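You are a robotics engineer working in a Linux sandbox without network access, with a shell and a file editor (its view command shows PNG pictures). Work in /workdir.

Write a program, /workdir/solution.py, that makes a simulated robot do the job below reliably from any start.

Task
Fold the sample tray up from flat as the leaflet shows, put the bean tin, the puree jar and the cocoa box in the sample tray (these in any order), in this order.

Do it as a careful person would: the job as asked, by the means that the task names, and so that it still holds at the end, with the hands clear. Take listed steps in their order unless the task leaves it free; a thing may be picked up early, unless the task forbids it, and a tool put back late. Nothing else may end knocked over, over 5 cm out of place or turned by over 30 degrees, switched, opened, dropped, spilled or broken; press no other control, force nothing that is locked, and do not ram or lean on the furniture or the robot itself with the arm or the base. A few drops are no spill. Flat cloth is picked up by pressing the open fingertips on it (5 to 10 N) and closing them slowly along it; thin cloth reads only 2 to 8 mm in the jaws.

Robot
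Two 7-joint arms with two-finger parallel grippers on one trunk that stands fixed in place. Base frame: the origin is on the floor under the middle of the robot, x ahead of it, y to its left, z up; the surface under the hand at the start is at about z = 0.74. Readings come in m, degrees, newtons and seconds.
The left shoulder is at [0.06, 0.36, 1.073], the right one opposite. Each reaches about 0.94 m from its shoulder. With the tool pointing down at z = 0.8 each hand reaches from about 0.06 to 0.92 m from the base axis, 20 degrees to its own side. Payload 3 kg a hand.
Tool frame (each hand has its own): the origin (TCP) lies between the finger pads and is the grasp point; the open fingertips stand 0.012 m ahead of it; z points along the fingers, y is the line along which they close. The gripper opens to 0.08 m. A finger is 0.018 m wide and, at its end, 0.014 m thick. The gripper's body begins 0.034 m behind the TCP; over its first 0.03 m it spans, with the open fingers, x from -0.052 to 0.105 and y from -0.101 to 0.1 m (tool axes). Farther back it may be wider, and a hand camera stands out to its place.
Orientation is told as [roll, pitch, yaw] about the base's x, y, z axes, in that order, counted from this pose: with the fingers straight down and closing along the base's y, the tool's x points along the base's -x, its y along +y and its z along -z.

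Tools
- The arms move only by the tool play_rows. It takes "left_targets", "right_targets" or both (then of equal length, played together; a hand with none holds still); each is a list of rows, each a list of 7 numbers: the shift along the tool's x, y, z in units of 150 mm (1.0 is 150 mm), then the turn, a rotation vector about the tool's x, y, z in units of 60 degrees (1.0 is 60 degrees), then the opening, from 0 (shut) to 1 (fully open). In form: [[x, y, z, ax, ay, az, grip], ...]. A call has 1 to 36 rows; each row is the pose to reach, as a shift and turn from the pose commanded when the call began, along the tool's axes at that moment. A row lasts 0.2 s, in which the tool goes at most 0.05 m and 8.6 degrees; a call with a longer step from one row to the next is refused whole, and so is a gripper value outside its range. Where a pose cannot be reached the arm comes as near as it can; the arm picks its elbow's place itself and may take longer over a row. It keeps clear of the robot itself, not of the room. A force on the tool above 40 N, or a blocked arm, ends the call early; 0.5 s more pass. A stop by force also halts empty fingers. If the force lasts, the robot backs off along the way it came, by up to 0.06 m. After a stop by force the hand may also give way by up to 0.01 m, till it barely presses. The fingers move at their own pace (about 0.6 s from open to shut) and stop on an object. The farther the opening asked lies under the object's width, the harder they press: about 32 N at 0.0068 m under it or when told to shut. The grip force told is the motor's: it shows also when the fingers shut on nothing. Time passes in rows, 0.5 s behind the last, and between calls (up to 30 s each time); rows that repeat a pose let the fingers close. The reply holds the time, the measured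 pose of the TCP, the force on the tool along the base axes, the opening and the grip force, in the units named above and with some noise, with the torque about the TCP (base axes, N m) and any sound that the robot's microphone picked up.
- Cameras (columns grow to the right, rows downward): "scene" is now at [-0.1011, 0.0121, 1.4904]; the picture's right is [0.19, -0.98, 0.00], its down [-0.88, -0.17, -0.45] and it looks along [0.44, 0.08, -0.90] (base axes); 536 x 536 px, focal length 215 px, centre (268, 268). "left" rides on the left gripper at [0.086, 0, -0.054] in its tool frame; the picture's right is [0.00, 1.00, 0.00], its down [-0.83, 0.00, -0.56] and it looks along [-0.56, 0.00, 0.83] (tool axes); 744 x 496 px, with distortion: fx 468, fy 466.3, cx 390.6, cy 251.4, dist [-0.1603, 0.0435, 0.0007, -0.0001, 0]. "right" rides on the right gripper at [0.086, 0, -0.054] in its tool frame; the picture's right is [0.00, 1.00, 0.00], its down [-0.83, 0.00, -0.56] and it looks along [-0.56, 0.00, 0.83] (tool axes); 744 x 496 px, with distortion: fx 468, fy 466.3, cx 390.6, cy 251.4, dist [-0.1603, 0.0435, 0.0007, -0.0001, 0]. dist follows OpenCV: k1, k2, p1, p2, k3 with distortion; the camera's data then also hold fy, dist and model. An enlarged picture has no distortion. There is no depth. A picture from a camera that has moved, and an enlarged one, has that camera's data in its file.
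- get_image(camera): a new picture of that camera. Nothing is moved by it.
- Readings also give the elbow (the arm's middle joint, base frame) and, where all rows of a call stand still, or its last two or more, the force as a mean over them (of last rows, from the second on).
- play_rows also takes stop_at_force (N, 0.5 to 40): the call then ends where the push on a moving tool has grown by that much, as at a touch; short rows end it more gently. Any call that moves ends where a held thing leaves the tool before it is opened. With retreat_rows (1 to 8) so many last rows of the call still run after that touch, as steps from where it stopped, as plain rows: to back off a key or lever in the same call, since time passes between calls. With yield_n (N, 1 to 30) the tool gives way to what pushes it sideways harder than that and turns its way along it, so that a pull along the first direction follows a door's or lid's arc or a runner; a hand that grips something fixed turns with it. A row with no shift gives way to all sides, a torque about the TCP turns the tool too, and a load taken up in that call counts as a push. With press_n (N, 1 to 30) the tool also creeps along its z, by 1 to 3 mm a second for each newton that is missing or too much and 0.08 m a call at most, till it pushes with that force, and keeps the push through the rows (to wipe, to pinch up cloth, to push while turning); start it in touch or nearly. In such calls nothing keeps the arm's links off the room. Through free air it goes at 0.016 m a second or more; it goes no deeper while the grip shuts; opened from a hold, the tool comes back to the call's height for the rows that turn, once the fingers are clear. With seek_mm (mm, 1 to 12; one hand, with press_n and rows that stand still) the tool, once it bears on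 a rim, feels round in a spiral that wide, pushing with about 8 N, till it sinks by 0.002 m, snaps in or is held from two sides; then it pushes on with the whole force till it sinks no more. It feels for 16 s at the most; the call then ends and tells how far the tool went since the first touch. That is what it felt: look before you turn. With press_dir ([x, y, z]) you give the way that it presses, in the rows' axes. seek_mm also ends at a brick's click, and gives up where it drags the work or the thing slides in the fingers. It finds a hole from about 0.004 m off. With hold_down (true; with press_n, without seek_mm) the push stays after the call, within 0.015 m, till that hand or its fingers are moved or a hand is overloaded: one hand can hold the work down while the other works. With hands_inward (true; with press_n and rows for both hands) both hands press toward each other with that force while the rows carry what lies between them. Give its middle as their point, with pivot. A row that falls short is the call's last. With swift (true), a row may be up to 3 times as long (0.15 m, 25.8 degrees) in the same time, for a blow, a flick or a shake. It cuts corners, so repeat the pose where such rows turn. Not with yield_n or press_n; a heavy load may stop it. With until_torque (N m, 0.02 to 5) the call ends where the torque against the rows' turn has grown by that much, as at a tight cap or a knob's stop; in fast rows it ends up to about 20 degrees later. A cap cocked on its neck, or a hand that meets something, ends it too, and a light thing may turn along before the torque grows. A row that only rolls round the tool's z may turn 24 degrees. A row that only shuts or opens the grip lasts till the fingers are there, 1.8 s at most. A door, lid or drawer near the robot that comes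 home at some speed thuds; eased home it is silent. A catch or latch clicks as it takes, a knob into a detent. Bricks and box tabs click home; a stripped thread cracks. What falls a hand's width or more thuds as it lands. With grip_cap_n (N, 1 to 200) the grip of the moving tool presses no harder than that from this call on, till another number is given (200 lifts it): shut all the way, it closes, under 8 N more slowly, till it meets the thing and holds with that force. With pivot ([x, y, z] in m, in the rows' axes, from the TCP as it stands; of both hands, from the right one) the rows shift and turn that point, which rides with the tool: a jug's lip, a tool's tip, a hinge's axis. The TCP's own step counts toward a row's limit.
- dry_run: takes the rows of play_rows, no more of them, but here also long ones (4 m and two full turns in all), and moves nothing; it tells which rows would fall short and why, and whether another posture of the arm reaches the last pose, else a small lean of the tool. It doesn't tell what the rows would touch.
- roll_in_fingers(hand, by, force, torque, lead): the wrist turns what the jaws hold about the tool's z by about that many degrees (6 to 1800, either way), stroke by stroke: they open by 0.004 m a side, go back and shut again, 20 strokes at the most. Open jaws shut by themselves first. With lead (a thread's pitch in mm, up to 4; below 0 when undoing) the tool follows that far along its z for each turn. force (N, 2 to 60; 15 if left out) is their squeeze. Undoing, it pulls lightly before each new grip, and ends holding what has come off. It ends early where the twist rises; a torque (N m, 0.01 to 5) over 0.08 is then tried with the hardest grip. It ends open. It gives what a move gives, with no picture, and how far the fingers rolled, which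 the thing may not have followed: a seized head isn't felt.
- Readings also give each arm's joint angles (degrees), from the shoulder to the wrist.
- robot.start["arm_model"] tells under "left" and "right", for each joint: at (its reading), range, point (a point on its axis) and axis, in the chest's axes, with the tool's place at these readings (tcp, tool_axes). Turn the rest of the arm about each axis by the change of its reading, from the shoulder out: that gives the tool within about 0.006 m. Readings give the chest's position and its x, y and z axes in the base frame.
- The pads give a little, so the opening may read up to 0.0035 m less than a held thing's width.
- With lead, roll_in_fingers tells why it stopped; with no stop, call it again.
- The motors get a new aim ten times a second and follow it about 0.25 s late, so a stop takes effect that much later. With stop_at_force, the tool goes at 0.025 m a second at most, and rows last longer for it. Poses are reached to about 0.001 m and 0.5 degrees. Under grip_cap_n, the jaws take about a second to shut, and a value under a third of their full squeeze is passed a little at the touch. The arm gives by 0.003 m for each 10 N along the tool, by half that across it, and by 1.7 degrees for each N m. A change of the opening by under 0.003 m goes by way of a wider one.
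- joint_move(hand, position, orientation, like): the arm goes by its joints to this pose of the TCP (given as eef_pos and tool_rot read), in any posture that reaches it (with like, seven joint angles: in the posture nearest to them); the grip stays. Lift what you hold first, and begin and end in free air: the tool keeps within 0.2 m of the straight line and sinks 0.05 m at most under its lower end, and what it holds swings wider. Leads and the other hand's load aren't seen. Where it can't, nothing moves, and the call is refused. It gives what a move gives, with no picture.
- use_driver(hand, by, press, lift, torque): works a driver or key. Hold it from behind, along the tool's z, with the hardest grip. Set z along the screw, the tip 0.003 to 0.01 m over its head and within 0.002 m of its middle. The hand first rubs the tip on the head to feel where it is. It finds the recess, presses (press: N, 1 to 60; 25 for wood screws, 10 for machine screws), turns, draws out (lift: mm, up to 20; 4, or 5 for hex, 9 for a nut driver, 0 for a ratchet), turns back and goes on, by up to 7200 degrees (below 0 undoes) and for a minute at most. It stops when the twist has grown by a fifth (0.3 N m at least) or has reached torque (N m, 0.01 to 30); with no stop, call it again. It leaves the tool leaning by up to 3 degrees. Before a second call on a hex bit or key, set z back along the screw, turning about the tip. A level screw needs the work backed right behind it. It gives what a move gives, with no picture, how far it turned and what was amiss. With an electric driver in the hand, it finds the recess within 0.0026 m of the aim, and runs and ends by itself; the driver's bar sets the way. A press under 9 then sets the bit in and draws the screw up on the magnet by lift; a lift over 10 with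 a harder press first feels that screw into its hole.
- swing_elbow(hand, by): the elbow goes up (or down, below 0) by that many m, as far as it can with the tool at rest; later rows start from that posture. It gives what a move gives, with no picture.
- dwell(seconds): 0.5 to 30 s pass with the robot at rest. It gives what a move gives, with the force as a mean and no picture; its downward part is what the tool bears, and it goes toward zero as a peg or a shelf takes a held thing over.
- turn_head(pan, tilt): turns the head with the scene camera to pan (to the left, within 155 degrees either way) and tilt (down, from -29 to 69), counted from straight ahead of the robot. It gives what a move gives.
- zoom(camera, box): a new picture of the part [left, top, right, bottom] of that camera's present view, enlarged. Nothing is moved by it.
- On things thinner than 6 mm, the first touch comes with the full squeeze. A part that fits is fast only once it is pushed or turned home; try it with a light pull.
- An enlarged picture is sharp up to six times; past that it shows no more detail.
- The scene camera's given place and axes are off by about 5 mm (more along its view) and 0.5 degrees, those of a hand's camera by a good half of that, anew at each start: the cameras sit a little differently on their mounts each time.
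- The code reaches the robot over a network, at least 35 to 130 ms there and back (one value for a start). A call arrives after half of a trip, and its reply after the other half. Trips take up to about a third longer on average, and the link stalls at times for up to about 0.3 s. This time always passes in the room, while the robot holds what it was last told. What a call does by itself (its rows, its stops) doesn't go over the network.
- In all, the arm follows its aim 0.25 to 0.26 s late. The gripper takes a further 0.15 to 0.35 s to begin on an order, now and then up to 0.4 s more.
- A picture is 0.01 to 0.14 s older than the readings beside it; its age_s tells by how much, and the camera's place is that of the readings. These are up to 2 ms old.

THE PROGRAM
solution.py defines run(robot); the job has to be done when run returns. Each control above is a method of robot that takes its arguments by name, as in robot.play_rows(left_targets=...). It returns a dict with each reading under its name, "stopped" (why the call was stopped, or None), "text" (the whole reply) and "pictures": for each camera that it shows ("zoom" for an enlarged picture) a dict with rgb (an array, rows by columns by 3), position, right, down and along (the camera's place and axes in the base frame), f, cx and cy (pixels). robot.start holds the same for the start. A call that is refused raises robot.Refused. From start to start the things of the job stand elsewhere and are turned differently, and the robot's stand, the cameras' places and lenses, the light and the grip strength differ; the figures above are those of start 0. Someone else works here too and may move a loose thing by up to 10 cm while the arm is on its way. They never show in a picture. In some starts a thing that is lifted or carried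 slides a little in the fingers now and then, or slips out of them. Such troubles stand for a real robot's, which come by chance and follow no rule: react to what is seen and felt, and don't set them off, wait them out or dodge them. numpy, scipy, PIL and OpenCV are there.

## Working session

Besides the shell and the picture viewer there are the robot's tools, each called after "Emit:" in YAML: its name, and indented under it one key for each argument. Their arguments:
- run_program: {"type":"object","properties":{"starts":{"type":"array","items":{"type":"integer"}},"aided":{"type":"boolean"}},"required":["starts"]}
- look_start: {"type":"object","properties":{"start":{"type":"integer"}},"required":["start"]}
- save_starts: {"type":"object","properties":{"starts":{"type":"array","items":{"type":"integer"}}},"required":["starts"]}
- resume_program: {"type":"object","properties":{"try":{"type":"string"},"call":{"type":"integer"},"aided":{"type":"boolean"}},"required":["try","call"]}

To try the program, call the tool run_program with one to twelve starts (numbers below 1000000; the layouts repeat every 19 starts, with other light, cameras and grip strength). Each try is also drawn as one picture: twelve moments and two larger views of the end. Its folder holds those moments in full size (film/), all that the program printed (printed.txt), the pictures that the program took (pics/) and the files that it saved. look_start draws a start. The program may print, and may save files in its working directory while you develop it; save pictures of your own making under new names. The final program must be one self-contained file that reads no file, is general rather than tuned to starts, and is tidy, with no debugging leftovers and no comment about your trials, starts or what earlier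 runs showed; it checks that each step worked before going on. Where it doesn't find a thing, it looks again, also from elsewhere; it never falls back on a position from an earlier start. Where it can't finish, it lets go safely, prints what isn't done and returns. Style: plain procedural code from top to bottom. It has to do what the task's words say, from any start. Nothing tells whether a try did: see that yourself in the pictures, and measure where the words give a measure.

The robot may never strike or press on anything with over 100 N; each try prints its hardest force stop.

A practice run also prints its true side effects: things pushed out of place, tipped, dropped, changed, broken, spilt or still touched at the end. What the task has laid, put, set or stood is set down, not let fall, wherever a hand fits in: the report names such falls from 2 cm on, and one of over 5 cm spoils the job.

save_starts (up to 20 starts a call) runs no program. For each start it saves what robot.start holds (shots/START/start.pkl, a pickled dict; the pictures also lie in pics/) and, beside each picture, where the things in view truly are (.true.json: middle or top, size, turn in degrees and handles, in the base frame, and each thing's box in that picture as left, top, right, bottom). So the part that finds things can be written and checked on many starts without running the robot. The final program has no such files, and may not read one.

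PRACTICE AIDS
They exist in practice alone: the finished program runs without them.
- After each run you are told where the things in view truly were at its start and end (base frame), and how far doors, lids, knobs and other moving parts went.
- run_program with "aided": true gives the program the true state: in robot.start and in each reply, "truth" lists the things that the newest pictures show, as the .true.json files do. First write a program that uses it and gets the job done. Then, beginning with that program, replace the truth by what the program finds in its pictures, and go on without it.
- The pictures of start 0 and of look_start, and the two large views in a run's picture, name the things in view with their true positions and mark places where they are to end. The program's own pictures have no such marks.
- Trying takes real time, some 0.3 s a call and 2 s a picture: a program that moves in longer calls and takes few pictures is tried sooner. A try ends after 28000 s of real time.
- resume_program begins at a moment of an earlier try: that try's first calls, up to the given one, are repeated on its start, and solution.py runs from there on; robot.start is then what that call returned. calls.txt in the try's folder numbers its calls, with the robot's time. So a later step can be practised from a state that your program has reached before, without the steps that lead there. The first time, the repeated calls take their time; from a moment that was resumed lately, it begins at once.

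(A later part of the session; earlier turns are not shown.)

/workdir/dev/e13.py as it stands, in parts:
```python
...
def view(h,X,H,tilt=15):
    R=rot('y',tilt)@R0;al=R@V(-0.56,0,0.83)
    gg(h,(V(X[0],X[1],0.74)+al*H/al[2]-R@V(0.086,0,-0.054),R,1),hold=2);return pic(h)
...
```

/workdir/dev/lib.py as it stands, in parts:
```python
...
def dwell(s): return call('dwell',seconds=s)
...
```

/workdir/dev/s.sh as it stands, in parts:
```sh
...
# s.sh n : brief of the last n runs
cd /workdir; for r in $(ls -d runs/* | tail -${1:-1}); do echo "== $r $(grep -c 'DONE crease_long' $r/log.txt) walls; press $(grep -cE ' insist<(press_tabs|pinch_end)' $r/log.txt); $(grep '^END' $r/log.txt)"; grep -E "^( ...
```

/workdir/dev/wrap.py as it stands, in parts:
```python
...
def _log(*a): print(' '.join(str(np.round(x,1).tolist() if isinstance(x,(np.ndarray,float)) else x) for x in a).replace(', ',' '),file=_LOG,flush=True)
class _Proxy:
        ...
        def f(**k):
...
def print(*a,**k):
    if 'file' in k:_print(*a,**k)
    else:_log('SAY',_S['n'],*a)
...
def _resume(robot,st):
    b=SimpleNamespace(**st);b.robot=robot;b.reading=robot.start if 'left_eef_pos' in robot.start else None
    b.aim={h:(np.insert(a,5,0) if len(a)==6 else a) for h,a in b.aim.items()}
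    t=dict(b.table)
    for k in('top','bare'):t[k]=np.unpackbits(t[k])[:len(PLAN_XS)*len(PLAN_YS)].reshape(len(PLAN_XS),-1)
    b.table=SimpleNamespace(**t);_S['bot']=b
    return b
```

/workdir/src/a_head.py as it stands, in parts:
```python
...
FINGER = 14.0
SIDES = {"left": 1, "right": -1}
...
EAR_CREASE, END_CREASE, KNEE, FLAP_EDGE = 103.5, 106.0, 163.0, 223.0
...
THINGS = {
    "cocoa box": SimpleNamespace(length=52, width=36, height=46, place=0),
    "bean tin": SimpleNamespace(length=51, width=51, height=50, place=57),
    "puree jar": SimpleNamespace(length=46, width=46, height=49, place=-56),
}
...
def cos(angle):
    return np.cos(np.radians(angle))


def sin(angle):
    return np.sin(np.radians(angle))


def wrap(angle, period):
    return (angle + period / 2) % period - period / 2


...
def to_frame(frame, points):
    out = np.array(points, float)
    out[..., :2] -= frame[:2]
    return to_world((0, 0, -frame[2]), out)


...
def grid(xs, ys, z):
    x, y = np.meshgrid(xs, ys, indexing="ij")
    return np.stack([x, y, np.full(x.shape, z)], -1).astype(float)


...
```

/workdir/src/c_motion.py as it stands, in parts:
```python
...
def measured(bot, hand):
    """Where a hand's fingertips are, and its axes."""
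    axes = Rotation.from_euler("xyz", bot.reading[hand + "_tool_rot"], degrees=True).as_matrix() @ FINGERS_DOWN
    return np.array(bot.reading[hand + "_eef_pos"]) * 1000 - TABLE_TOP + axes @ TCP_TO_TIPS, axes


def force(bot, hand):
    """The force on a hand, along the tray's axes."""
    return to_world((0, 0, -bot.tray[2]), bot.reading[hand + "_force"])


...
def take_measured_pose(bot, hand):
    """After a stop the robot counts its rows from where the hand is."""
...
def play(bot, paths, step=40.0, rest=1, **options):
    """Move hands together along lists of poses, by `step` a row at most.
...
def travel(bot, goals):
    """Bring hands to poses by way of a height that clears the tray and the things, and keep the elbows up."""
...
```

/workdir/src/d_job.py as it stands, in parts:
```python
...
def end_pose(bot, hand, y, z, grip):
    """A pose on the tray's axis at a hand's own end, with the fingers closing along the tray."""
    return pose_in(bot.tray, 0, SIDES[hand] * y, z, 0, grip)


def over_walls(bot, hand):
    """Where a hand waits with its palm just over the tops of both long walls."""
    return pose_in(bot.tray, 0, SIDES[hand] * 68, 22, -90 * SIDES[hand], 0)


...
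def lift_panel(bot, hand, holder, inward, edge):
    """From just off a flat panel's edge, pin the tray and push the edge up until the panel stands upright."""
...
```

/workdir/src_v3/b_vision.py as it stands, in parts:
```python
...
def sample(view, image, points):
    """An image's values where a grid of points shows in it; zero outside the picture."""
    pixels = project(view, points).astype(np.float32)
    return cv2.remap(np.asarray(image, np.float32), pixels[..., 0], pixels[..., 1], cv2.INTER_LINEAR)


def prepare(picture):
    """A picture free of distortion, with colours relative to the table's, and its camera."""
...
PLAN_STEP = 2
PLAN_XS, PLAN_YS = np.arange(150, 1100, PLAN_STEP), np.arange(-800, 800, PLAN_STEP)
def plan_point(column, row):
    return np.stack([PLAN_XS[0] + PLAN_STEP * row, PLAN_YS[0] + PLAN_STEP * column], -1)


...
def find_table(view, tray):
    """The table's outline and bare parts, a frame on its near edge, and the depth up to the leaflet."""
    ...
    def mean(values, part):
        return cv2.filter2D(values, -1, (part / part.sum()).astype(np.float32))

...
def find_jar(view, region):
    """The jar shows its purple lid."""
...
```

```bash
cd /workdir; ls runs/055_start22/pics | head -30; python3 - <<'E'
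from PIL import Image
import glob
fs=sorted(glob.glob('runs/055_start22/pics/54[0-5]_*.png'))
print(fs)
fs=[f for f in fs if 'zoom' in f or 'scene' in f][-4:]
ims=[Image.open(f).convert('RGB').resize((450,450)) for f in fs]
m=Image.new('RGB',(450*len(ims),450))
for i,a in enumerate(ims):m.paste(a,(450*i,0))
m.save('/tmp/a.png')
E
```

```text
000_left.json
000_left.png
000_right.json
000_right.png
000_scene.json
000_scene.png
005_scene.json
005_scene.png
006_zoom.json
006_zoom.png
007_zoom.json
007_zoom.png
008_zoom.json
008_zoom.png
009_scene.json
009_scene.png
010_zoom.json
010_zoom.png
011_zoom.json
011_zoom.png
012_zoom.json
012_zoom.png
016_left.json
016_left.png
029_scene.json
029_scene.png
030_zoom.json
030_zoom.png
031_zoom.json
031_zoom.png
['runs/055_start22/pics/542_scene.png', 'runs/055_start22/pics/543_zoom.png', 'runs/055_start22/pics/544_zoom.png', 'runs/055_start22/pics/545_zoom.png']
```

View /tmp/a.png

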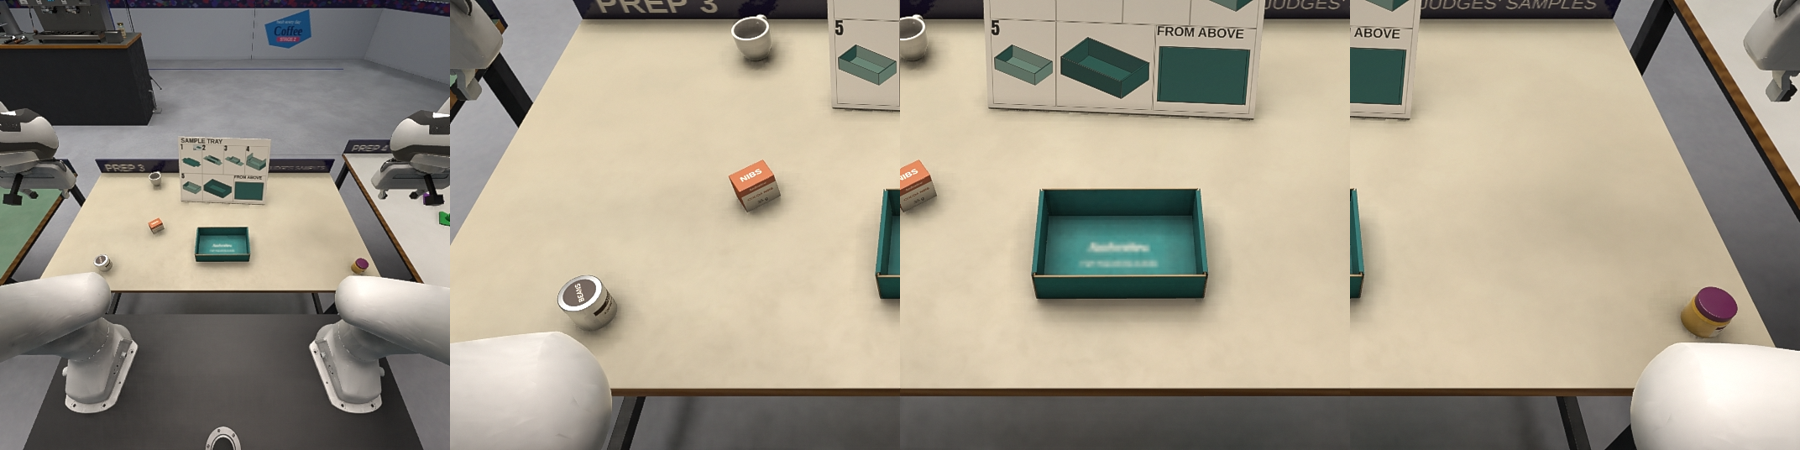

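```bash
cd /workdir; cat dev/vt.py; cat > /tmp/jt.py <<'E'
import sys,json,glob,re
from PIL import Image
exec(open('/workdir/src/a_head.py').read()+open('/workdir/src/b_vision.py').read())
def load(f):
    d=json.load(open(f[:-4]+'.json'));d['rgb']=np.array(Image.open(f).convert('RGB'));return prepare(d)
def fj2(view,region):
    purple = sample(view, view.purple, grid(PLAN_XS, PLAN_YS, THINGS["puree jar"].height - 6))
    radius = np.hypot(*np.meshgrid(*[np.arange(-20, 21) * PLAN_STEP] * 2))
    disc, ring = radius < 22, abs(radius - 35) < 4
    score = region * cv2.filter2D(purple, -1, (disc / disc.sum() - 2*ring / ring.sum()).astype(np.float32))
    row, column = np.unravel_index(cv2.GaussianBlur(score, (0, 0), 2).argmax(), score.shape)
    return plan_point(column,row),score[row,column]
v=load('runs/055_start22/pics/542_scene.png');t=find_table(v,np.array([438,3,0.]))
for n in(543,544,545):
    v=load(f'runs/055_start22/pics/{n}_zoom.png');print(find_jar(v,t.top),fj2(v,t.top))
    if n==543:print(v.bright[v.purple].mean())
    if n==545:print(np.percentile(v.bright[v.purple],[10,50,90]))
E
python3 /tmp/jt.py
```

```text
import json,glob,pickle,time,sys,numpy as np,cv2
exec(open('/workdir/src/a_head.py').read()+open('/workdir/src/b_vision.py').read())
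def load(f):
    f=f[:-4] if f.endswith('.png') else f
    p=json.load(open(f+'.json'));p['rgb']=cv2.imread(f+'.png')[...,::-1].copy();return p
def truth(s):
    T={}
    for f in glob.glob(f'/workdir/shots/{s}/pics/*.true.json'):
        t=json.load(open(f));t=t['things'] if isinstance(t,dict) else t
        for x in t:T[x['name']]=x
    return T
def draw(view,panels,k=1):
    im=np.clip(view.colour*[190,180,155],0,255).astype('u1')[...,::-1].copy();im=cv2.resize(im,None,fx=k,fy=k,interpolation=cv2.INTER_CUBIC)
    for p in panels: cv2.polylines(im,[np.round(((project(view,p)+.5)*k-.5)*16).astype('i4')],True,(0,0,255),1,cv2.LINE_AA,4)
    return im
def terr(T,n,f,per=180):
    if f is None: return 'NONE'
    t=T[n];return '%.0f,%.0f'%(f[0]-t['centre'][0]*1e3,f[1]-t['centre'][1]*1e3)+(',%.1f'%wrap(f[2]-t['yaw']+90,per) if n in('sample tray','cocoa box') else '')
(array([910.03523912, 368.16900396,   0.        ]), 0.9757894736842105) (array([910, 366]), np.float32(0.51920325))
0.08957681
(array([914.12021858, 368.14134791,   0.        ]), 0.9631578947368421) (array([912, 368]), np.float32(0.6326967))
(array([ 336.40463458, -510.43672014,    0.        ]), 0.7873684210526316) (array([ 336, -510]), np.float32(0.97279763))
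[0.30485144 0.3950866  0.42260756]
```

```bash
cd /workdir; for s in 38 42 48 39 25; do echo == $s; grep -nE "^INSPECT|DONE roll|SAY" runs/055_start$s/log.txt | grep -B2 -A3 -m1 "DONE roll" | cut -c1-190; grep -E "lift_panel<roll_end|#[0-9]+ roll_end" runs/055_start$s/log.txt | head -4| cut -c1-100; done; ls runs/055_start38/film
```

```text
== 38
299:INSPECT 267 [438.7 -2.1 -0.8] [86 91 90 88 91 91] TRUE [438 -1 -1.0] bw=85 fw=90 lbe=87 lfe=88 rbe=90 rfe=90
310:INSPECT 276 [438.5 -2.5 -0.7] [86 91 89 88 91 91] TRUE [438 -1 -1.0] bw=85 fw=90 lbe=87 lfe=88 rbe=90 rfe=90
339:DONE roll_end 304 None
343:SAY 306 Trying to lock the right end wall: the end wall is not folded between the fingers.
359:INSPECT 320 [438.5 -3.3 -0.7] [86 92 91 90 20 90] TRUE [438 -2 -1.0] bw=85 fw=90 lbe=87 lfe=88 liw=92 low=18 rbe=90 rfe=90
368:DONE roll_end 328 None
#283 lift_panel<roll_end r [0.1 -247.5 1.3] F [0.0 -0.1 0.4] g0.0 t560 j17,14
#286 lift_panel<roll_end r [1.0 -242.0 1.8] F [0.8 -0.1 0.1] g0.0 t566 j16,15
#300 lift_panel<roll_end r [-0.5 -184.7 46.9] F [0.8 -0.8 -0.1] g0.0 t588 j16,28
#301 roll_end<close_end r [-0.9 -226.4 39.4] F [-1.6 -1.2 1.9] g79.8 t593 j16,26
== 42
304:INSPECT 275 [575.3 2.3 2.7] [87 88 92 84 89 88] TRUE [574 2 2.0] bw=86 fw=87 lbe=85 lfe=91 rbe=87 rfe=88
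316:INSPECT 285 [575.3 2.3 2.7] [87 90 91 84 89 88] TRUE [574 2 2.0] bw=86 fw=87 lbe=85 lfe=91 rbe=87 rfe=88
343:DONE roll_end 311 None
347:SAY 313 Trying to lock the right end wall: the end wall is not folded between the fingers.
363:INSPECT 327 [574.7 2.0 2.7] [88 88 88 88 18 90] TRUE [573 2 2.0] bw=87 fw=88 lbe=85 lfe=88 liw=92 low=18 rbe=87 rfe=88
374:DONE roll_end 337 None
#290 lift_panel<roll_end r [0.6 -251.2 1.3] F [-0.2 -0.2 -0.6] g0.0 t593 j19,-1
#293 lift_panel<roll_end r [-0.0 -241.5 1.7] F [0.0 0.1 -0.2] g0.0 t600 j19,-1
#307 lift_panel<roll_end r [0.8 -184.1 47.2] F [0.2 -0.3 0.1] g0.0 t622 j19,-1
#308 roll_end<close_end r [0.7 -229.7 39.3] F [1.4 -0.6 2.3] g79.2 t627 j19,-1
== 48
302:INSPECT 272 [429.6 16.0 -1.3] [88 89 89 88 88 88] TRUE [429 16 -1.0] bw=88 fw=89 lbe=87 lfe=87 rbe=90 rfe=88
315:INSPECT 283 [429.6 16.0 -1.6] [89 90 90 88 87 88] TRUE [429 16 -1.0] bw=88 fw=89 lbe=87 lfe=87 rbe=90 rfe=88
340:DONE roll_end 307 None
344:SAY 309 Trying to lock the right end wall: the end wall is not folded between the fingers.
360:INSPECT 323 [429.5 15.4 -1.3] [87 92 87 88 2 103] TRUE [429 15 -1.0] bw=90 fw=87 lbe=87 lfe=87 rbe=90 rfe=88 riw=92 row=21
370:SAY 331 Trying to lock the right end wall: stopped in row 35 (left hand): the force on the tool passed its limit at 40 N (the readings are from after the stop); the commanded pose is now
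#289 lift_panel<roll_end r [-0.6 -245.5 1.4] F [0.3 -0.4 0.4] g0.1 t592 j15,15
#292 lift_panel<roll_end r [-0.1 -241.5 1.1] F [0.5 0.2 -0.5] g0.1 t599 j14,15
#303 lift_panel<roll_end r [-0.9 -183.2 45.8] F [0.2 0.0 0.7] g0.1 t618 j14,30
#304 roll_end<close_end r [-0.7 -224.2 40.1] F [-0.8 -0.4 1.2] g80.0 t622 j14,27
== 39
383:INSPECT 343 [441.6 -0.1 0.4] [87 89 86 92 86 92] TRUE [443 1 0.0] bw=88 fw=87 lbe=85 lfe=91 rbe=86 rfe=92
395:INSPECT 353 [441.6 -0.1 0.4] [87 89 86 92 86 92] TRUE [443 1 0.0] bw=88 fw=87 lbe=85 lfe=91 rbe=86 rfe=92
422:DONE roll_end 379 None
442:INSPECT 397 [441.1 -0.8 0.4] [88 88 85 91 90 76] TRUE [443 0 0.0] bw=88 fw=87 lbe=85 lfe=91 rbe=90 rfe=90 riw=92 row=90 rwt=87
454:INSPECT 407 [441.1 -0.8 0.4] [88 88 85 91] TRUE [443 0 0.0] bw=88 fw=87 lbe=85 lfe=91 rbe=90 rfe=90 riw=92 row=90 rwt=87
479:DONE roll_end 431 None
#359 lift_panel<roll_end r [-0.6 -248.6 1.4] F [0.6 -0.5 0.4] g0.1 t716 j19,10
#363 lift_panel<roll_end r [-0.6 -240.9 1.2] F [-0.2 0.0 -0.2] g0.1 t725 j18,10
#375 lift_panel<roll_end r [-0.5 -185.2 45.7] F [0.7 -0.4 0.4] g0.1 t746 j18,22
#376 roll_end<close_end r [-1.7 -227.3 39.7] F [0.7 -1.3 1.0] g79.9 t750 j18,20
== 25
326:INSPECT 293 [438.9 0.1 -0.1] [88 89 91 84 89 88] TRUE [437 3 0.0] bw=87 fw=86 lbe=89 lfe=87 rbe=89 rfe=83
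339:INSPECT 304 [438.9 0.1 -0.1] [87 89 91 84 89 88] TRUE [437 3 0.0] bw=87 fw=86 lbe=89 lfe=87 rbe=89 rfe=83
372:DONE roll_end 336 None
396:INSPECT 358 [438.4 -0.3 0.2] [87 88 90 88 90 75] TRUE [437 2 0.0] bw=87 fw=86 lbe=88 lfe=87 rbe=90 rfe=90 riw=92 row=90 rwt=87
407:INSPECT 367 [438.9 -0.3 0.2] [86 88 90 88] TRUE [437 2 0.0] bw=87 fw=86 lbe=88 lfe=87 rbe=90 rfe=90 riw=92 row=90 rwt=87
429:DONE roll_end 388 None
#312 lift_panel<roll_end r [1.8 -246.6 1.8] F [0.2 -0.7 -0.4] g0.0 t647 j18,19
#315 lift_panel<roll_end r [1.0 -240.6 1.4] F [-0.5 0.6 -0.1] g0.0 t653 j17,19
#332 lift_panel<roll_end r [2.0 -184.5 47.0] F [0.2 -1.4 0.7] g0.0 t680 j17,32
#333 roll_end<close_end r [-0.2 -226.3 40.3] F [-0.4 -0.5 0.2] g80.0 t684 j17,30
00_0s.png
01_38s.png
02_98s.png
03_150s.png
04_231s.png
05_380s.png
06_474s.png
07_620s.png
08_724s.png
09_829s.png
10_980s.png
11_1034s.png
```

```bash
cd /workdir; cat > dev/m.sh <<'E'
#!/bin/bash
# m.sh extra.py state1.pkl state2.pkl ... : dev build with several states, picked by the tray's true place
cd /workdir; x=$1; shift; cat src/a_head.py src/b_vision.py src/c_motion.py src/d_job.py dev/wrap.py > solution.py
python3 - "$@" >> solution.py <<'P'
import sys,base64,zlib
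print('import base64,zlib\nSTATES=[_pk.loads(zlib.decompress(base64.b64decode(s))) for s in %r]'%[base64.b64encode(zlib.compress(open(f,'rb').read())) for f in sys.argv[1:]])
P
cat dev/r6.py $x >> solution.py; python3 -m py_compile solution.py
E
chmod +x dev/m.sh
cat > dev/r6.py <<'E'
def pick(robot):
    r=robot.get_image(camera='scene');t=_S['T']['sample tray']['centre']
    st=min(STATES,key=lambda s:np.hypot(s['tray'][0]-t[0]*1e3,s['tray'][1]-t[1]*1e3))
    bot=_resume(robot,st);bot.reading=robot.dwell(seconds=0.5)
    for h in SIDES:take_measured_pose(bot,h)
    return bot
def ang(bot,tag=''):
    for n in list(_S['T']):
        if n.endswith((' outer wall',' wall top',' inner wall')):_S['T'].pop(n)
    bot.robot.get_image(camera='scene')
    T=_S['T'];g=lambda h:[round(T.get(f'sample tray {h} {n}',{}).get('now',-99)) for n in('outer wall','wall top','inner wall')]
    _log('ANG',tag,g('right'),g('left'),np.round(to_frame(bot.tray,measured(bot,'right')[0]),0),force(bot,'right'))
E
cat > /tmp/x.py <<'E'
def main(robot):
    bot=pick(robot);hand,holder,end='right','left',-1
    def finger(y, z, grip): return end_pose(bot, hand, y + FINGER + 40 * grip, z, grip)
    travel(bot, {holder: over_walls(bot, holder), hand: finger(FLAP_EDGE + 11, 6, 0)})
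    lift_panel(bot, hand, holder, np.array([0, -end, 0]), FLAP_EDGE);ang(bot,'lift')
    play(bot, {hand: [finger(173, 40, grip) for grip in np.linspace(0, 1, 15)]}, rest=3);ang(bot,'open')
    for a in range(33,100,12):
        play(bot, {hand: [finger(END_CREASE + 77 * cos(angle), 1.5 + 77 * sin(angle), 1) for angle in range(a,a+12,3)]}, 5, 0);ang(bot,a+9)
E
dev/m.sh /tmp/x.py runs/055_start38/state276.pkl runs/055_start42/state285.pkl runs/055_start48/state283.pkl; sed -n 274,278p runs/055_start38/calls.txt | cut -c1-100
```

```text
274 544.3 s play_rows
275 545.7 s play_rows
276 545.8 s get_image
277 550.6 s play_rows
278 551.4 s swing_elbow
```

Emit:
resume_program:
  try: "055_start38"
  call: 275
  aided: true

```text
start 38: the program ran to its end; ended at 601 s after 40 calls; force stops 0; side effects: sample tray left inner is still touched; sample tray front is still touched; sample tray back is still touched; picture: runs/056_start38/film.png
truly, at the start (base frame, m): sample tray middle [0.496, 0.041, 0.741], turned 84.0 degrees; bean tin middle [0.476, 0.354, 0.765], turned 27.0 degrees; sample tray inside top [0.492, 0.041, 0.742], turned 84.0 degrees; puree jar middle [0.576, -0.257, 0.764], turned 158.0 degrees; cocoa box middle [0.36, -0.274, 0.763], turned -75.0 degrees; sample tray right inner wall middle [0.517, 0.235, 0.741], turned to 0.0 degrees (shut 90.0, open 0.0); sample tray right wall top middle [0.514, 0.205, 0.741], turned to 0.0 degrees (shut 90.0, open 0.0); sample tray right outer wall middle [0.51, 0.175, 0.741], turned to 0.0 degrees (shut 90.0, open 0.0); sample tray right front ear middle [0.603, 0.163, 0.741], turned to 0.0 degrees (shut 90.0, open 0.0); sample tray left front ear middle [0.574, -0.101, 0.741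], turned to 0.0 degrees (shut 90.0, open 0.0); sample tray right back ear middle [0.418, 0.183, 0.741], turned to 0.0 degrees (shut 90.0, open 0.0); sample tray left inner wall middle [0.474, -0.154, 0.741], turned to 0.0 degrees (shut 90.0, open 0.0); sample tray left outer wall middle [0.481, -0.093, 0.741], turned to 0.0 degrees (shut 90.0, open 0.0); leaflet middle [0.806, 0.039, 0.873], turned -94.0 degrees; sample tray front wall middle [0.59, 0.031, 0.741], turned to 0.0 degrees (shut 90.0, open 0.0); sample tray back wall middle [0.402, 0.051, 0.741], turned to 0.0 degrees (shut 90.0, open 0.0)
truly, at the end (base frame, m): sample tray middle [0.438, -0.001, 0.741], turned 89.0 degrees; bean tin middle [0.461, 0.42, 0.765], turned 27.0 degrees; sample tray inside top [0.434, -0.001, 0.742], turned 89.0 degrees; puree jar middle [0.564, -0.314, 0.764], turned 156.0 degrees; cocoa box middle [0.376, -0.409, 0.763], turned -76.0 degrees; sample tray left wall top middle [0.437, -0.136, 0.793], turned to 9.3 degrees (shut 90.0, open 0.0); sample tray left inner wall middle [0.437, -0.111, 0.806], turned to 87.1 degrees (shut 90.0, open 0.0); sample tray right front ear middle [0.477, 0.102, 0.769], turned to 89.7 degrees (shut 90.0, open 0.0); sample tray left outer wall middle [0.437, -0.121, 0.766], turned to 60.4 degrees (shut 90.0, open 0.0); sample tray right outer wall middle [0.44, 0.133, 0.741], turned to 0.0 degrees (shut 90.0, open 0.0); sample tray left front ear middle [0.475, -0.106, 0.769], turned to 88.1 degrees (shut 90.0, open 0.0); sample tray left back ear middle [0.399, -0.106, 0.77], turned to 86.7 degrees (shut 90.0, open 0.0); sample tray front wall middle [0.505, -0.002, 0.77], turned to 87.7 degrees (shut 90.0, open 0.0); sample tray back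 wall middle [0.371, -0.001, 0.77], turned to 86.9 degrees (shut 90.0, open 0.0); sample tray right wall top middle [0.44, 0.164, 0.741], turned to 0.5 degrees (shut 90.0, open 0.0); sample tray right inner wall middle [0.44, 0.194, 0.741], turned to -0.0 degrees (shut 90.0, open 0.0)
truly, parts that move: sample tray right inner wall turns from 90 (shut) to 0 (open) degrees: 0 at the start, 0 to 0.1 on the way, -0 at the end; sample tray right wall top turns from 90 (shut) to 0 (open) degrees: 0 at the start, 0 to 0.6 on the way, 0.5 at the end; sample tray right outer wall turns from 90 (shut) to 0 (open) degrees: 0 at the start, 0 to 0 on the way, 0 at the end; sample tray right front ear turns from 90 (shut) to 0 (open) degrees: 0 at the start, -27.7 to 150.3 on the way, 89.7 at the end; sample tray left front ear turns from 90 (shut) to 0 (open) degrees: 0 at the start, -27.7 to 147.8 on the way, 88.1 at the end; sample tray right back ear turns from 90 (shut) to 0 (open) degrees: 0 at the start, -22.3 to 150.4 on the way, 89.7 at the end; sample tray left inner wall turns from 90 (shut) to 0 (open) degrees: 0 at the start, 0 to 87.2 on the way, 87.1 at the end; sample tray left outer wall turns from 90 (shut) to 0 (open) degrees: 0 at the start, 0 to 60.4 on the way, 60.4 at the end
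```

Emit:
resume_program:
  try: "055_start42"
  call: 284
  aided: true

```text
start 42: the program ran to its end; ended at 610 s after 17 calls; force stops 1, the hardest at 40 N; side effects: sample tray front is still touched; sample tray back is still touched; picture: runs/057_start42/film.png
truly, at the start (base frame, m): sample tray middle [0.573, 0.027, 0.741], turned 134.0 degrees; bean tin middle [0.477, 0.397, 0.765], turned -74.0 degrees; sample tray inside top [0.57, 0.024, 0.742], turned 134.0 degrees; puree jar middle [0.669, -0.321, 0.764], turned 1.0 degrees; cocoa box middle [0.602, -0.24, 0.763], turned -51.0 degrees; sample tray left back ear middle [0.598, -0.133, 0.741], turned to 0.0 degrees (shut 90.0, open 0.0); sample tray left inner wall middle [0.709, -0.114, 0.741], turned to 0.0 degrees (shut 90.0, open 0.0); sample tray left wall top middle [0.688, -0.092, 0.741], turned to 0.0 degrees (shut 90.0, open 0.0); sample tray left outer wall middle [0.666, -0.07, 0.741], turned to 0.0 degrees (shut 90.0, open 0.0); sample tray right front ear middle [0.547, 0.187, 0.741], turned to 0.0 degrees (shut 90.0, open 0.0); sample tray front wall middle [0.64, 0.093, 0.741], turned to 0.0 degrees (shut 90.0, open 0.0); sample tray back wall middle [0.505, -0.039, 0.741], turned to 0.0 degrees (shut 90.0, open 0.0); sample tray right outer wall middle [0.479, 0.123, 0.741], turned to 0.0 degrees (shut 90.0, open 0.0); sample tray right inner wall middle [0.436, 0.167, 0.741], turned to 0.0 degrees (shut 90.0, open 0.0); sample tray left front ear middle [0.732, -0.004, 0.741], turned to 0.0 degrees (shut 90.0, open 0.0); sample tray right back ear middle [0.413, 0.057, 0.741], turned to 0.0 degrees (shut 90.0, open 0.0)
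truly, at the end (base frame, m): sample tray middle [0.574, 0.008, 0.741], turned 92.0 degrees; bean tin middle [0.477, 0.397, 0.765], turned -74.0 degrees; sample tray inside top [0.57, 0.008, 0.742], turned 92.0 degrees; puree jar middle [0.669, -0.321, 0.764], turned 1.0 degrees; cocoa box middle [0.472, -0.312, 0.763], turned -51.0 degrees; sample tray left inner wall middle [0.581, -0.188, 0.741], turned to -0.0 degrees (shut 90.0, open 0.0); sample tray right front ear middle [0.608, 0.114, 0.77], turned to 87.6 degrees (shut 90.0, open 0.0); sample tray right outer wall middle [0.568, 0.142, 0.741], turned to 0.0 degrees (shut 90.0, open 0.0); sample tray left wall top middle [0.58, -0.157, 0.741], turned to -0.0 degrees (shut 90.0, open 0.0); sample tray back wall middle [0.506, 0.005, 0.77], turned to 86.8 degrees (shut 90.0, open 0.0); sample tray front wall middle [0.641, 0.01, 0.77], turned to 86.6 degrees (shut 90.0, open 0.0); sample tray left outer wall middle [0.579, -0.127, 0.741], turned to 0.0 degrees (shut 90.0, open 0.0); sample tray right inner wall middle [0.566, 0.203, 0.741], turned to -0.0 degrees (shut 90.0, open 0.0); sample tray left back ear middle [0.54, -0.1, 0.77], turned to 84.8 degrees (shut 90.0, open 0.0); sample tray left front ear middle [0.616, -0.093, 0.77], turned to 91.1 degrees (shut 90.0, open 0.0); leaflet middle [0.932, -0.011, 0.873], turned -91.0 degrees
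truly, parts that move: sample tray left back ear turns from 90 (shut) to 0 (open) degrees: 0 at the start, -17.6 to 143 on the way, 84.8 at the end; sample tray left inner wall turns from 90 (shut) to 0 (open) degrees: 0 at the start, 0 to 0.1 on the way, -0 at the end; sample tray left wall top turns from 90 (shut) to 0 (open) degrees: 0 at the start, -0.1 to 0.1 on the way, -0 at the end; sample tray left outer wall turns from 90 (shut) to 0 (open) degrees: 0 at the start, 0 to 0.1 on the way, 0 at the end; sample tray right front ear turns from 90 (shut) to 0 (open) degrees: 0 at the start, -22 to 147.2 on the way, 87.6 at the end; sample tray front wall turns from 90 (shut) to 0 (open) degrees: 0 at the start, 0 to 147 on the way, 86.6 at the end; sample tray back wall turns from 90 (shut) to 0 (open) degrees: 0 at the start, 0 to 145.5 on the way, 86.8 at the end; sample tray right outer wall turns from 90 (shut) to 0 (open) degrees: 0 at the start, -0.1 to 0.1 on the way, 0 at the end
```

```bash
cd /workdir; for r in $(ls -d runs/* | tail -2); do echo $r; grep -E "^(ANG|CRASH|RAISE)" $r/log.txt; done
```

```text
runs/056_start38
ANG lift [0 0 0] [0 -99 77] [2.0 -185.0 46.0] [0.5 -0.7 0.7]
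ANG open [0 0 0] [0 -99 79] [0.0 -225.0 40.0] [1.1 0.0 0.6]
ANG 42 [0 0 0] [11 -99 -99] [1.0 -216.0 52.0] [-0.4 -0.5 -0.3]
ANG 54 [0 0 0] [22 -99 79] [1.0 -204.0 65.0] [-0.1 -1.3 0.7]
ANG 66 [0 0 0] [30 -99 82] [1.0 -191.0 72.0] [0.8 -1.1 -0.2]
ANG 78 [0 0 0] [40 -99 84] [1.0 -175.0 76.0] [0.1 -0.6 1.2]
ANG 90 [0 0 0] [50 -99 87] [1.0 -158.0 77.0] [0.4 -1.1 -0.1]
ANG 102 [0 0 0] [60 -99 87] [1.0 -143.0 77.0] [-0.1 -1.2 0.2]
runs/057_start42
CRASH Traceback (most recent call last):
```

```bash
cd /workdir; tail -22 runs/057_start42/log.txt | cut -c1-200 | grep -vE "^  "; grep -c "passed its limit" runs/055_*/log.txt; grep -h -B2 "passed its limit" runs/055_start{25,39,45,49,52,55,56,22,38,42}/log.txt | grep "^#" | sed -E 's/; the comm.*//; s/\(the readings.*//' | cut -c1-150 | head -50
```

```text
#14 meet_edge<lift_panel r [-1.9 -239.8 0.4] F [0.5 -0.4 -0.4] g0.0 t607 j19,-1
#15 meet_edge<lift_panel r [-2.4 -238.6 0.5] F [0.7 -0.2 0.3] g0.0 t608 j19,-1
#16 meet_edge<lift_panel r [-2.5 -238.7 0.5] F [-1.2 -0.4 -0.4] g0.0 t609 j19,-1
#17 meet_edge<lift_panel r [-1.6 -238.7 0.4] F [0.2 -0.2 -0.2] g8.3 stopped in row 2 (right hand): F passed its limit at 40 N  t610 j19,-1
CRASH Traceback (most recent call last):
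<run_path>.Trouble: stopped in row 2 (right hand): the force on the tool passed its limit at 40 N (the readings are from after the stop); the commanded pose is now the measured one

END 17 cpu 0.7 wall 20:00:59 from 19:51:15
runs/055_start22/log.txt:6
runs/055_start25/log.txt:1
runs/055_start38/log.txt:0
runs/055_start39/log.txt:3
runs/055_start42/log.txt:0
runs/055_start45/log.txt:0
runs/055_start48/log.txt:12
runs/055_start49/log.txt:0
runs/055_start51/log.txt:0
runs/055_start52/log.txt:12
runs/055_start55/log.txt:0
runs/055_start56/log.txt:0
#307 travel<roll_end swing_elbow right [-34.2 -4.1 52.2 157.7 7.5 24.8 11.2] None
#308 travel<roll_end l [0.7 68.3 20.2] F [-0.1 0.2 -0.1] g0.3 r [1.6 -247.1 6.0] F [0.3 -1.1 -0.3] g0.0 t639 j18,20
#309 touch_down<lift_panel r [1.8 -246.8 0.2] F [-0.6 -1.4 0.3] g6.5 stopped in row 14 (right hand): F passed its limit at 40 N  t642 j18,18
#96 meet_edge<lift_panel r [-138.0 -65.2 0.7] F [-0.4 0.2 0.1] g0.0 t162 j18,7
#97 meet_edge<lift_panel r [-137.3 -65.3 0.7] F [0.4 -0.0 -0.9] g0.0 t164 j18,7
#98 meet_edge<lift_panel r [-137.0 -65.4 0.6] F [0.1 0.5 0.5] g0.0 stopped in row 2 (right hand): F passed its limit at 40 N  t165 j18,7
#33 slide<bring_blank l [-0.5 111.6 2.3] F [-0.4 1.2 4.8] g80.1 r [-0.3 -111.6 2.3] F [-0.1 -1.2 6.4] g79.7 t46 j13,1
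#34 slide<bring_blank l [-0.5 111.6 2.3] F [-1.5 0.8 7.4] g80.1 r [-0.3 -111.6 2.3] F [-0.7 -0.7 5.5] g79.7 t47 j13,1
#35 slide<bring_blank l [-1.0 112.4 2.3] F [-0.3 0.6 0.4] g80.1 r [-0.3 -110.8 2.3] F [0.3 0.6 0.2] g79.7 stopped in row 4 (right hand): F passed its 
#52 slide<bring_blank l [-20.7 141.6 2.0] F [2.5 -2.2 8.2] g80.1 r [2.6 -80.7 2.2] F [-0.8 -1.8 7.2] g79.7 t81 j11,7
#53 slide<bring_blank l [-27.6 150.5 1.9] F [1.7 -1.9 8.3] g80.1 r [3.9 -70.9 2.2] F [-0.8 -4.8 11.0] g79.6 t84 j11,8
#54 slide<bring_blank l [-31.1 154.4 2.4] F [0.2 0.3 0.2] g80.0 r [3.8 -66.1 2.4] F [-0.6 0.8 0.0] g79.7 stopped in row 5 (right hand): F passed its l
#68 slide<bring_blank l [-0.4 113.0 2.2] F [-1.3 1.0 4.5] g80.0 r [0.6 -110.9 2.3] F [-0.7 -0.8 5.5] g79.7 t108 j12,9
#69 slide<bring_blank l [-0.4 113.0 2.2] F [-1.4 2.0 7.5] g80.0 r [0.6 -110.9 2.3] F [-0.3 -2.9 9.4] g79.7 t109 j12,9
#70 slide<bring_blank l [-2.9 116.4 2.4] F [0.5 -0.2 -0.5] g80.1 r [1.4 -108.7 2.4] F [-0.5 -0.5 -0.3] g79.7 stopped in row 6 (right hand): F passed i
#156 meet_edge<lift_panel r [-140.3 -64.1 1.0] F [0.7 0.4 0.2] g0.0 t277 j7,15
#157 meet_edge<lift_panel r [-140.3 -64.0 1.0] F [0.5 -0.7 -0.5] g0.0 t278 j7,15
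#158 meet_edge<lift_panel r [-138.8 -64.9 0.4] F [0.0 -0.1 -0.2] g7.0 stopped in row 2 (right hand): F passed its limit at 40 N  t279 j7,15
#67 slide<bring_blank l [8.5 260.4 1.5] F [-2.6 -3.5 8.3] g79.9 r [-19.6 42.3 2.2] F [1.0 -0.7 7.5] g80.0 t124 j15,6
#68 slide<bring_blank l [9.1 274.3 1.4] F [1.0 -4.5 9.0] g79.9 r [-21.2 55.5 2.1] F [-0.8 -1.7 10.6] g79.3 t127 j14,6
#69 slide<bring_blank l [8.7 275.5 1.6] F [0.6 0.5 0.8] g79.6 r [-21.5 56.3 2.3] F [-3.0 -0.6 4.9] g79.7 stopped in row 3 (right hand): F passed its l
#87 slide<bring_blank l [0.1 165.7 2.2] F [-0.8 -2.9 10.2] g79.4 r [-10.6 -59.1 2.3] F [-1.0 -5.1 9.6] g80.2 t162 j18,2
#88 slide<bring_blank l [-0.1 179.9 2.1] F [-1.2 -2.4 7.5] g79.3 r [-13.8 -44.4 2.2] F [-0.3 -3.4 10.4] g80.2 t166 j18,2
#89 slide<bring_blank l [-0.3 182.6 2.3] F [0.6 -0.1 -0.4] g80.3 r [-14.7 -42.2 2.5] F [-1.3 -0.3 1.3] g80.2 stopped in row 4 (right hand): F passed i
```

```bash
cd /workdir; cat > /tmp/x.py <<'E'
def main(robot):
    bot=pick(robot);hand,holder,end='right','left',-1
    def finger(y, z, grip): return end_pose(bot, hand, y + FINGER + 40 * grip, z, grip)
    for _ in range(4):
        try:
            travel(bot, {holder: over_walls(bot, holder), hand: finger(FLAP_EDGE + 11, 6, 0)})
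            lift_panel(bot, hand, holder, np.array([0, -end, 0]), FLAP_EDGE);ang(bot,'lift');break
        except Trouble as e:_log('SAY',e)
    play(bot, {hand: [finger(173+2*k, 44-22*k, k) for k in np.linspace(0, 1, 15)]}, rest=3);ang(bot,'open')
    for a in range(18,125,12):
        play(bot, {hand: [finger(END_CREASE + 68 * cos(angle), 1.5 + 68 * sin(angle), 1) for angle in range(a,a+12,3)]}, 5, 0);ang(bot,a+9)
    play(bot, {hand: [finger(52, 52, 1)]}, 5, 0);ang(bot,'in')
    play(bot, {hand: [finger(50, 35, 1)]}, 5, 0);ang(bot,'down')
E
sed -i "s/bot.robot.get_image(camera='scene')$/bot.robot.get_image(camera='scene');bot.robot.get_image(camera='right')/" dev/r6.py
dev/m.sh /tmp/x.py runs/055_start38/state276.pkl runs/055_start42/state285.pkl runs/055_start48/state283.pkl
```

```text
(no output)
```

Emit:
resume_program:
  try: "055_start38"
  call: 275
  aided: true

```text
start 38: the program ran to its end; ended at 595 s after 29 calls; force stops 1, the hardest at 44 N; side effects: sample tray left inner is still touched; sample tray front is still touched; sample tray back is still touched; picture: runs/058_start38/film.png
truly, at the start (base frame, m): sample tray middle [0.496, 0.041, 0.741], turned 84.0 degrees; bean tin middle [0.476, 0.354, 0.765], turned 27.0 degrees; sample tray inside top [0.492, 0.041, 0.742], turned 84.0 degrees; puree jar middle [0.576, -0.257, 0.764], turned 158.0 degrees; cocoa box middle [0.36, -0.274, 0.763], turned -75.0 degrees; sample tray right inner wall middle [0.517, 0.235, 0.741], turned to 0.0 degrees (shut 90.0, open 0.0); sample tray right wall top middle [0.514, 0.205, 0.741], turned to 0.0 degrees (shut 90.0, open 0.0); sample tray right outer wall middle [0.51, 0.175, 0.741], turned to 0.0 degrees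 (shut 90.0, open 0.0); sample tray right front ear middle [0.603, 0.163, 0.741], turned to 0.0 degrees (shut 90.0, open 0.0); sample tray left front ear middle [0.574, -0.101, 0.741], turned to 0.0 degrees (shut 90.0, open 0.0); sample tray right back ear middle [0.418, 0.183, 0.741], turned to 0.0 degrees (shut 90.0, open 0.0); sample tray left inner wall middle [0.474, -0.154, 0.741], turned to 0.0 degrees (shut 90.0, open 0.0); sample tray left outer wall middle [0.481, -0.093, 0.741], turned to 0.0 degrees (shut 90.0, open 0.0); leaflet middle [0.806, 0.039, 0.873], turned -94.0 degrees; sample tray front wall middle [0.59, 0.031, 0.741], turned to 0.0 degrees (shut 90.0, open 0.0); sample tray back wall middle [0.402, 0.051, 0.741], turned to 0.0 degrees (shut 90.0, open 0.0)
truly, at the end (base frame, m): sample tray middle [0.438, 0.026, 0.741], turned 90.0 degrees; bean tin middle [0.461, 0.42, 0.765], turned 27.0 degrees; sample tray inside top [0.434, 0.026, 0.742], turned 90.0 degrees; puree jar middle [0.564, -0.314, 0.764], turned 156.0 degrees; cocoa box middle [0.376, -0.409, 0.763], turned -76.0 degrees; sample tray left inner wall middle [0.437, -0.156, 0.767], turned to 55.3 degrees (shut 90.0, open 0.0); sample tray front wall middle [0.505, 0.026, 0.77], turned to 88.2 degrees (shut 90.0, open 0.0); sample tray right front ear middle [0.476, 0.13, 0.769], turned to 89.5 degrees (shut 90.0, open 0.0); sample tray right back ear middle [0.4, 0.13, 0.77], turned to 89.4 degrees (shut 90.0, open 0.0); sample tray back wall middle [0.37, 0.027, 0.77], turned to 85.9 degrees (shut 90.0, open 0.0); sample tray left wall top middle [0.437, -0.139, 0.742], turned to 2.7 degrees (shut 90.0, open 0.0); sample tray right outer wall middle [0.439, 0.161, 0.741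], turned to 0.0 degrees (shut 90.0, open 0.0); sample tray left outer wall middle [0.437, -0.108, 0.742], turned to 1.1 degrees (shut 90.0, open 0.0); sample tray right wall top middle [0.439, 0.192, 0.741], turned to 0.4 degrees (shut 90.0, open 0.0); sample tray left front ear middle [0.475, -0.078, 0.769], turned to 87.9 degrees (shut 90.0, open 0.0); sample tray left back ear middle [0.399, -0.079, 0.77], turned to 86.5 degrees (shut 90.0, open 0.0)
truly, parts that move: sample tray right inner wall turns from 90 (shut) to 0 (open) degrees: 0 at the start, 0 to 0 on the way, -0 at the end; sample tray right wall top turns from 90 (shut) to 0 (open) degrees: 0 at the start, 0 to 0.5 on the way, 0.4 at the end; sample tray right outer wall turns from 90 (shut) to 0 (open) degrees: 0 at the start, 0 to 0 on the way, 0 at the end; sample tray right front ear turns from 90 (shut) to 0 (open) degrees: 0 at the start, 0 to 89.7 on the way, 89.5 at the end; sample tray left front ear turns from 90 (shut) to 0 (open) degrees: 0 at the start, 0 to 88.1 on the way, 87.9 at the end; sample tray right back ear turns from 90 (shut) to 0 (open) degrees: 0 at the start, 0 to 89.7 on the way, 89.4 at the end; sample tray left inner wall turns from 90 (shut) to 0 (open) degrees: 0 at the start, 0 to 75.9 on the way, 55.3 at the end; sample tray left outer wall turns from 90 (shut) to 0 (open) degrees: 0 at the start, 0 to 1.1 on the way, 1.1 at the end
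```

Emit:
resume_program:
  try: "055_start42"
  call: 284
  aided: true

```text
start 42: the program ran to its end; ended at 643 s after 62 calls; force stops 0; side effects: sample tray left inner is still touched; sample tray front is still touched; sample tray back is still touched; picture: runs/059_start42/film.png
truly, at the start (base frame, m): sample tray middle [0.573, 0.027, 0.741], turned 134.0 degrees; bean tin middle [0.477, 0.397, 0.765], turned -74.0 degrees; sample tray inside top [0.57, 0.024, 0.742], turned 134.0 degrees; puree jar middle [0.669, -0.321, 0.764], turned 1.0 degrees; cocoa box middle [0.602, -0.24, 0.763], turned -51.0 degrees; sample tray left back ear middle [0.598, -0.133, 0.741], turned to 0.0 degrees (shut 90.0, open 0.0); sample tray left inner wall middle [0.709, -0.114, 0.741], turned to 0.0 degrees (shut 90.0, open 0.0); sample tray left wall top middle [0.688, -0.092, 0.741], turned to 0.0 degrees (shut 90.0, open 0.0); sample tray left outer wall middle [0.666, -0.07, 0.741], turned to 0.0 degrees (shut 90.0, open 0.0); sample tray right front ear middle [0.547, 0.187, 0.741], turned to 0.0 degrees (shut 90.0, open 0.0); sample tray front wall middle [0.64, 0.093, 0.741], turned to 0.0 degrees (shut 90.0, open 0.0); sample tray back wall middle [0.505, -0.039, 0.741], turned to 0.0 degrees (shut 90.0, open 0.0); sample tray right outer wall middle [0.479, 0.123, 0.741], turned to 0.0 degrees (shut 90.0, open 0.0); sample tray right inner wall middle [0.436, 0.167, 0.741], turned to 0.0 degrees (shut 90.0, open 0.0); sample tray left front ear middle [0.732, -0.004, 0.741], turned to 0.0 degrees (shut 90.0, open 0.0); sample tray right back ear middle [0.413, 0.057, 0.741], turned to 0.0 degrees (shut 90.0, open 0.0)
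truly, at the end (base frame, m): sample tray middle [0.574, 0.002, 0.741], turned 92.0 degrees; bean tin middle [0.477, 0.397, 0.765], turned -74.0 degrees; sample tray inside top [0.57, 0.001, 0.742], turned 92.0 degrees; puree jar middle [0.669, -0.321, 0.764], turned 1.0 degrees; cocoa box middle [0.472, -0.312, 0.763], turned -51.0 degrees; sample tray left inner wall middle [0.579, -0.13, 0.787], turned to 113.4 degrees (shut 90.0, open 0.0); sample tray left outer wall middle [0.579, -0.128, 0.756], turned to 32.6 degrees (shut 90.0, open 0.0); sample tray left front ear middle [0.616, -0.099, 0.77], turned to 91.3 degrees (shut 90.0, open 0.0); sample tray left back ear middle [0.54, -0.107, 0.769], turned to 82.1 degrees (shut 90.0, open 0.0); sample tray left wall top middle [0.58, -0.154, 0.773], turned to 9.5 degrees (shut 90.0, open 0.0); sample tray right front ear middle [0.608, 0.108, 0.77], turned to 87.7 degrees (shut 90.0, open 0.0); sample tray right back ear middle [0.531, 0.105, 0.769], turned to 87.3 degrees (shut 90.0, open 0.0); sample tray right outer wall middle [0.568, 0.136, 0.741], turned to 0.0 degrees (shut 90.0, open 0.0); sample tray front wall middle [0.641, 0.004, 0.77], turned to 86.3 degrees (shut 90.0, open 0.0); sample tray back wall middle [0.506, -0.001, 0.77], turned to 87.1 degrees (shut 90.0, open 0.0); sample tray right wall top middle [0.567, 0.167, 0.741], turned to 0.6 degrees (shut 90.0, open 0.0)
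truly, parts that move: sample tray left back ear turns from 90 (shut) to 0 (open) degrees: 0 at the start, 0 to 96.3 on the way, 82.1 at the end; sample tray left inner wall turns from 90 (shut) to 0 (open) degrees: 0 at the start, 0 to 113.4 on the way, 113.4 at the end; sample tray left wall top turns from 90 (shut) to 0 (open) degrees: 0 at the start, -2.7 to 10.4 on the way, 9.5 at the end; sample tray left outer wall turns from 90 (shut) to 0 (open) degrees: 0 at the start, -0.1 to 64.8 on the way, 32.6 at the end; sample tray right front ear turns from 90 (shut) to 0 (open) degrees: 0 at the start, 0 to 87.8 on the way, 87.7 at the end; sample tray front wall turns from 90 (shut) to 0 (open) degrees: 0 at the start, 0 to 87.6 on the way, 86.3 at the end; sample tray back wall turns from 90 (shut) to 0 (open) degrees: 0 at the start, 0 to 87.1 on the way, 87.1 at the end; sample tray right outer wall turns from 90 (shut) to 0 (open) degrees: 0 at the start, 0 to 0 on the way, 0 at the end
```

```bash
cd /workdir; for r in $(ls -d runs/* | tail -2); do echo $r; grep -E "^(ANG|CRASH|RAISE|SAY)" $r/log.txt | cut -c1-120; done
```

```text
runs/058_start38
ANG lift [0 0 -99] [1 11 76] [1.0 -185.0 47.0] [0.3 0.0 0.6]
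CRASH Traceback (most recent call last):
runs/059_start42
ANG lift [0 1 -99] [1 10 77] [-2.0 -184.0 47.0] [1.1 -1.0 0.6]
ANG open [0 1 -99] [0 -3 87] [0.0 -228.0 36.0] [-6.5 -3.9 28.7]
ANG 27 [0 1 -99] [0 0 93] [-0.0 -221.0 38.0] [-3.2 -4.0 12.8]
ANG 39 [0 1 -99] [10 8 88] [-1.0 -213.0 45.0] [0.2 -1.7 0.2]
ANG 51 [0 1 -99] [22 9 90] [-1.0 -201.0 54.0] [0.1 -1.5 0.2]
ANG 63 [0 1 -99] [32 9 91] [-2.0 -190.0 62.0] [1.6 -1.6 -0.8]
ANG 75 [0 1 -99] [39 9 93] [-2.0 -177.0 68.0] [-0.4 -1.0 0.1]
ANG 87 [0 1 -99] [49 9 94] [-1.0 -163.0 70.0] [-1.2 -0.5 1.4]
ANG 99 [0 1 -99] [55 9 98] [-2.0 -150.0 69.0] [-0.9 -0.5 -0.1]
ANG 111 [0 1 -99] [61 9 101] [-1.0 -136.0 65.0] [0.3 -0.8 0.7]
ANG 123 [0 1 -99] [65 9 106] [-2.0 -123.0 58.0] [-0.8 -1.3 4.2]
ANG in [0 1 -99] [41 5 86] [-2.0 -106.0 52.0] [-0.2 0.3 0.9]
ANG down [0 1 -99] [33 10 113] [-2.0 -107.0 40.0] [-4.1 -10.3 10.0]
```

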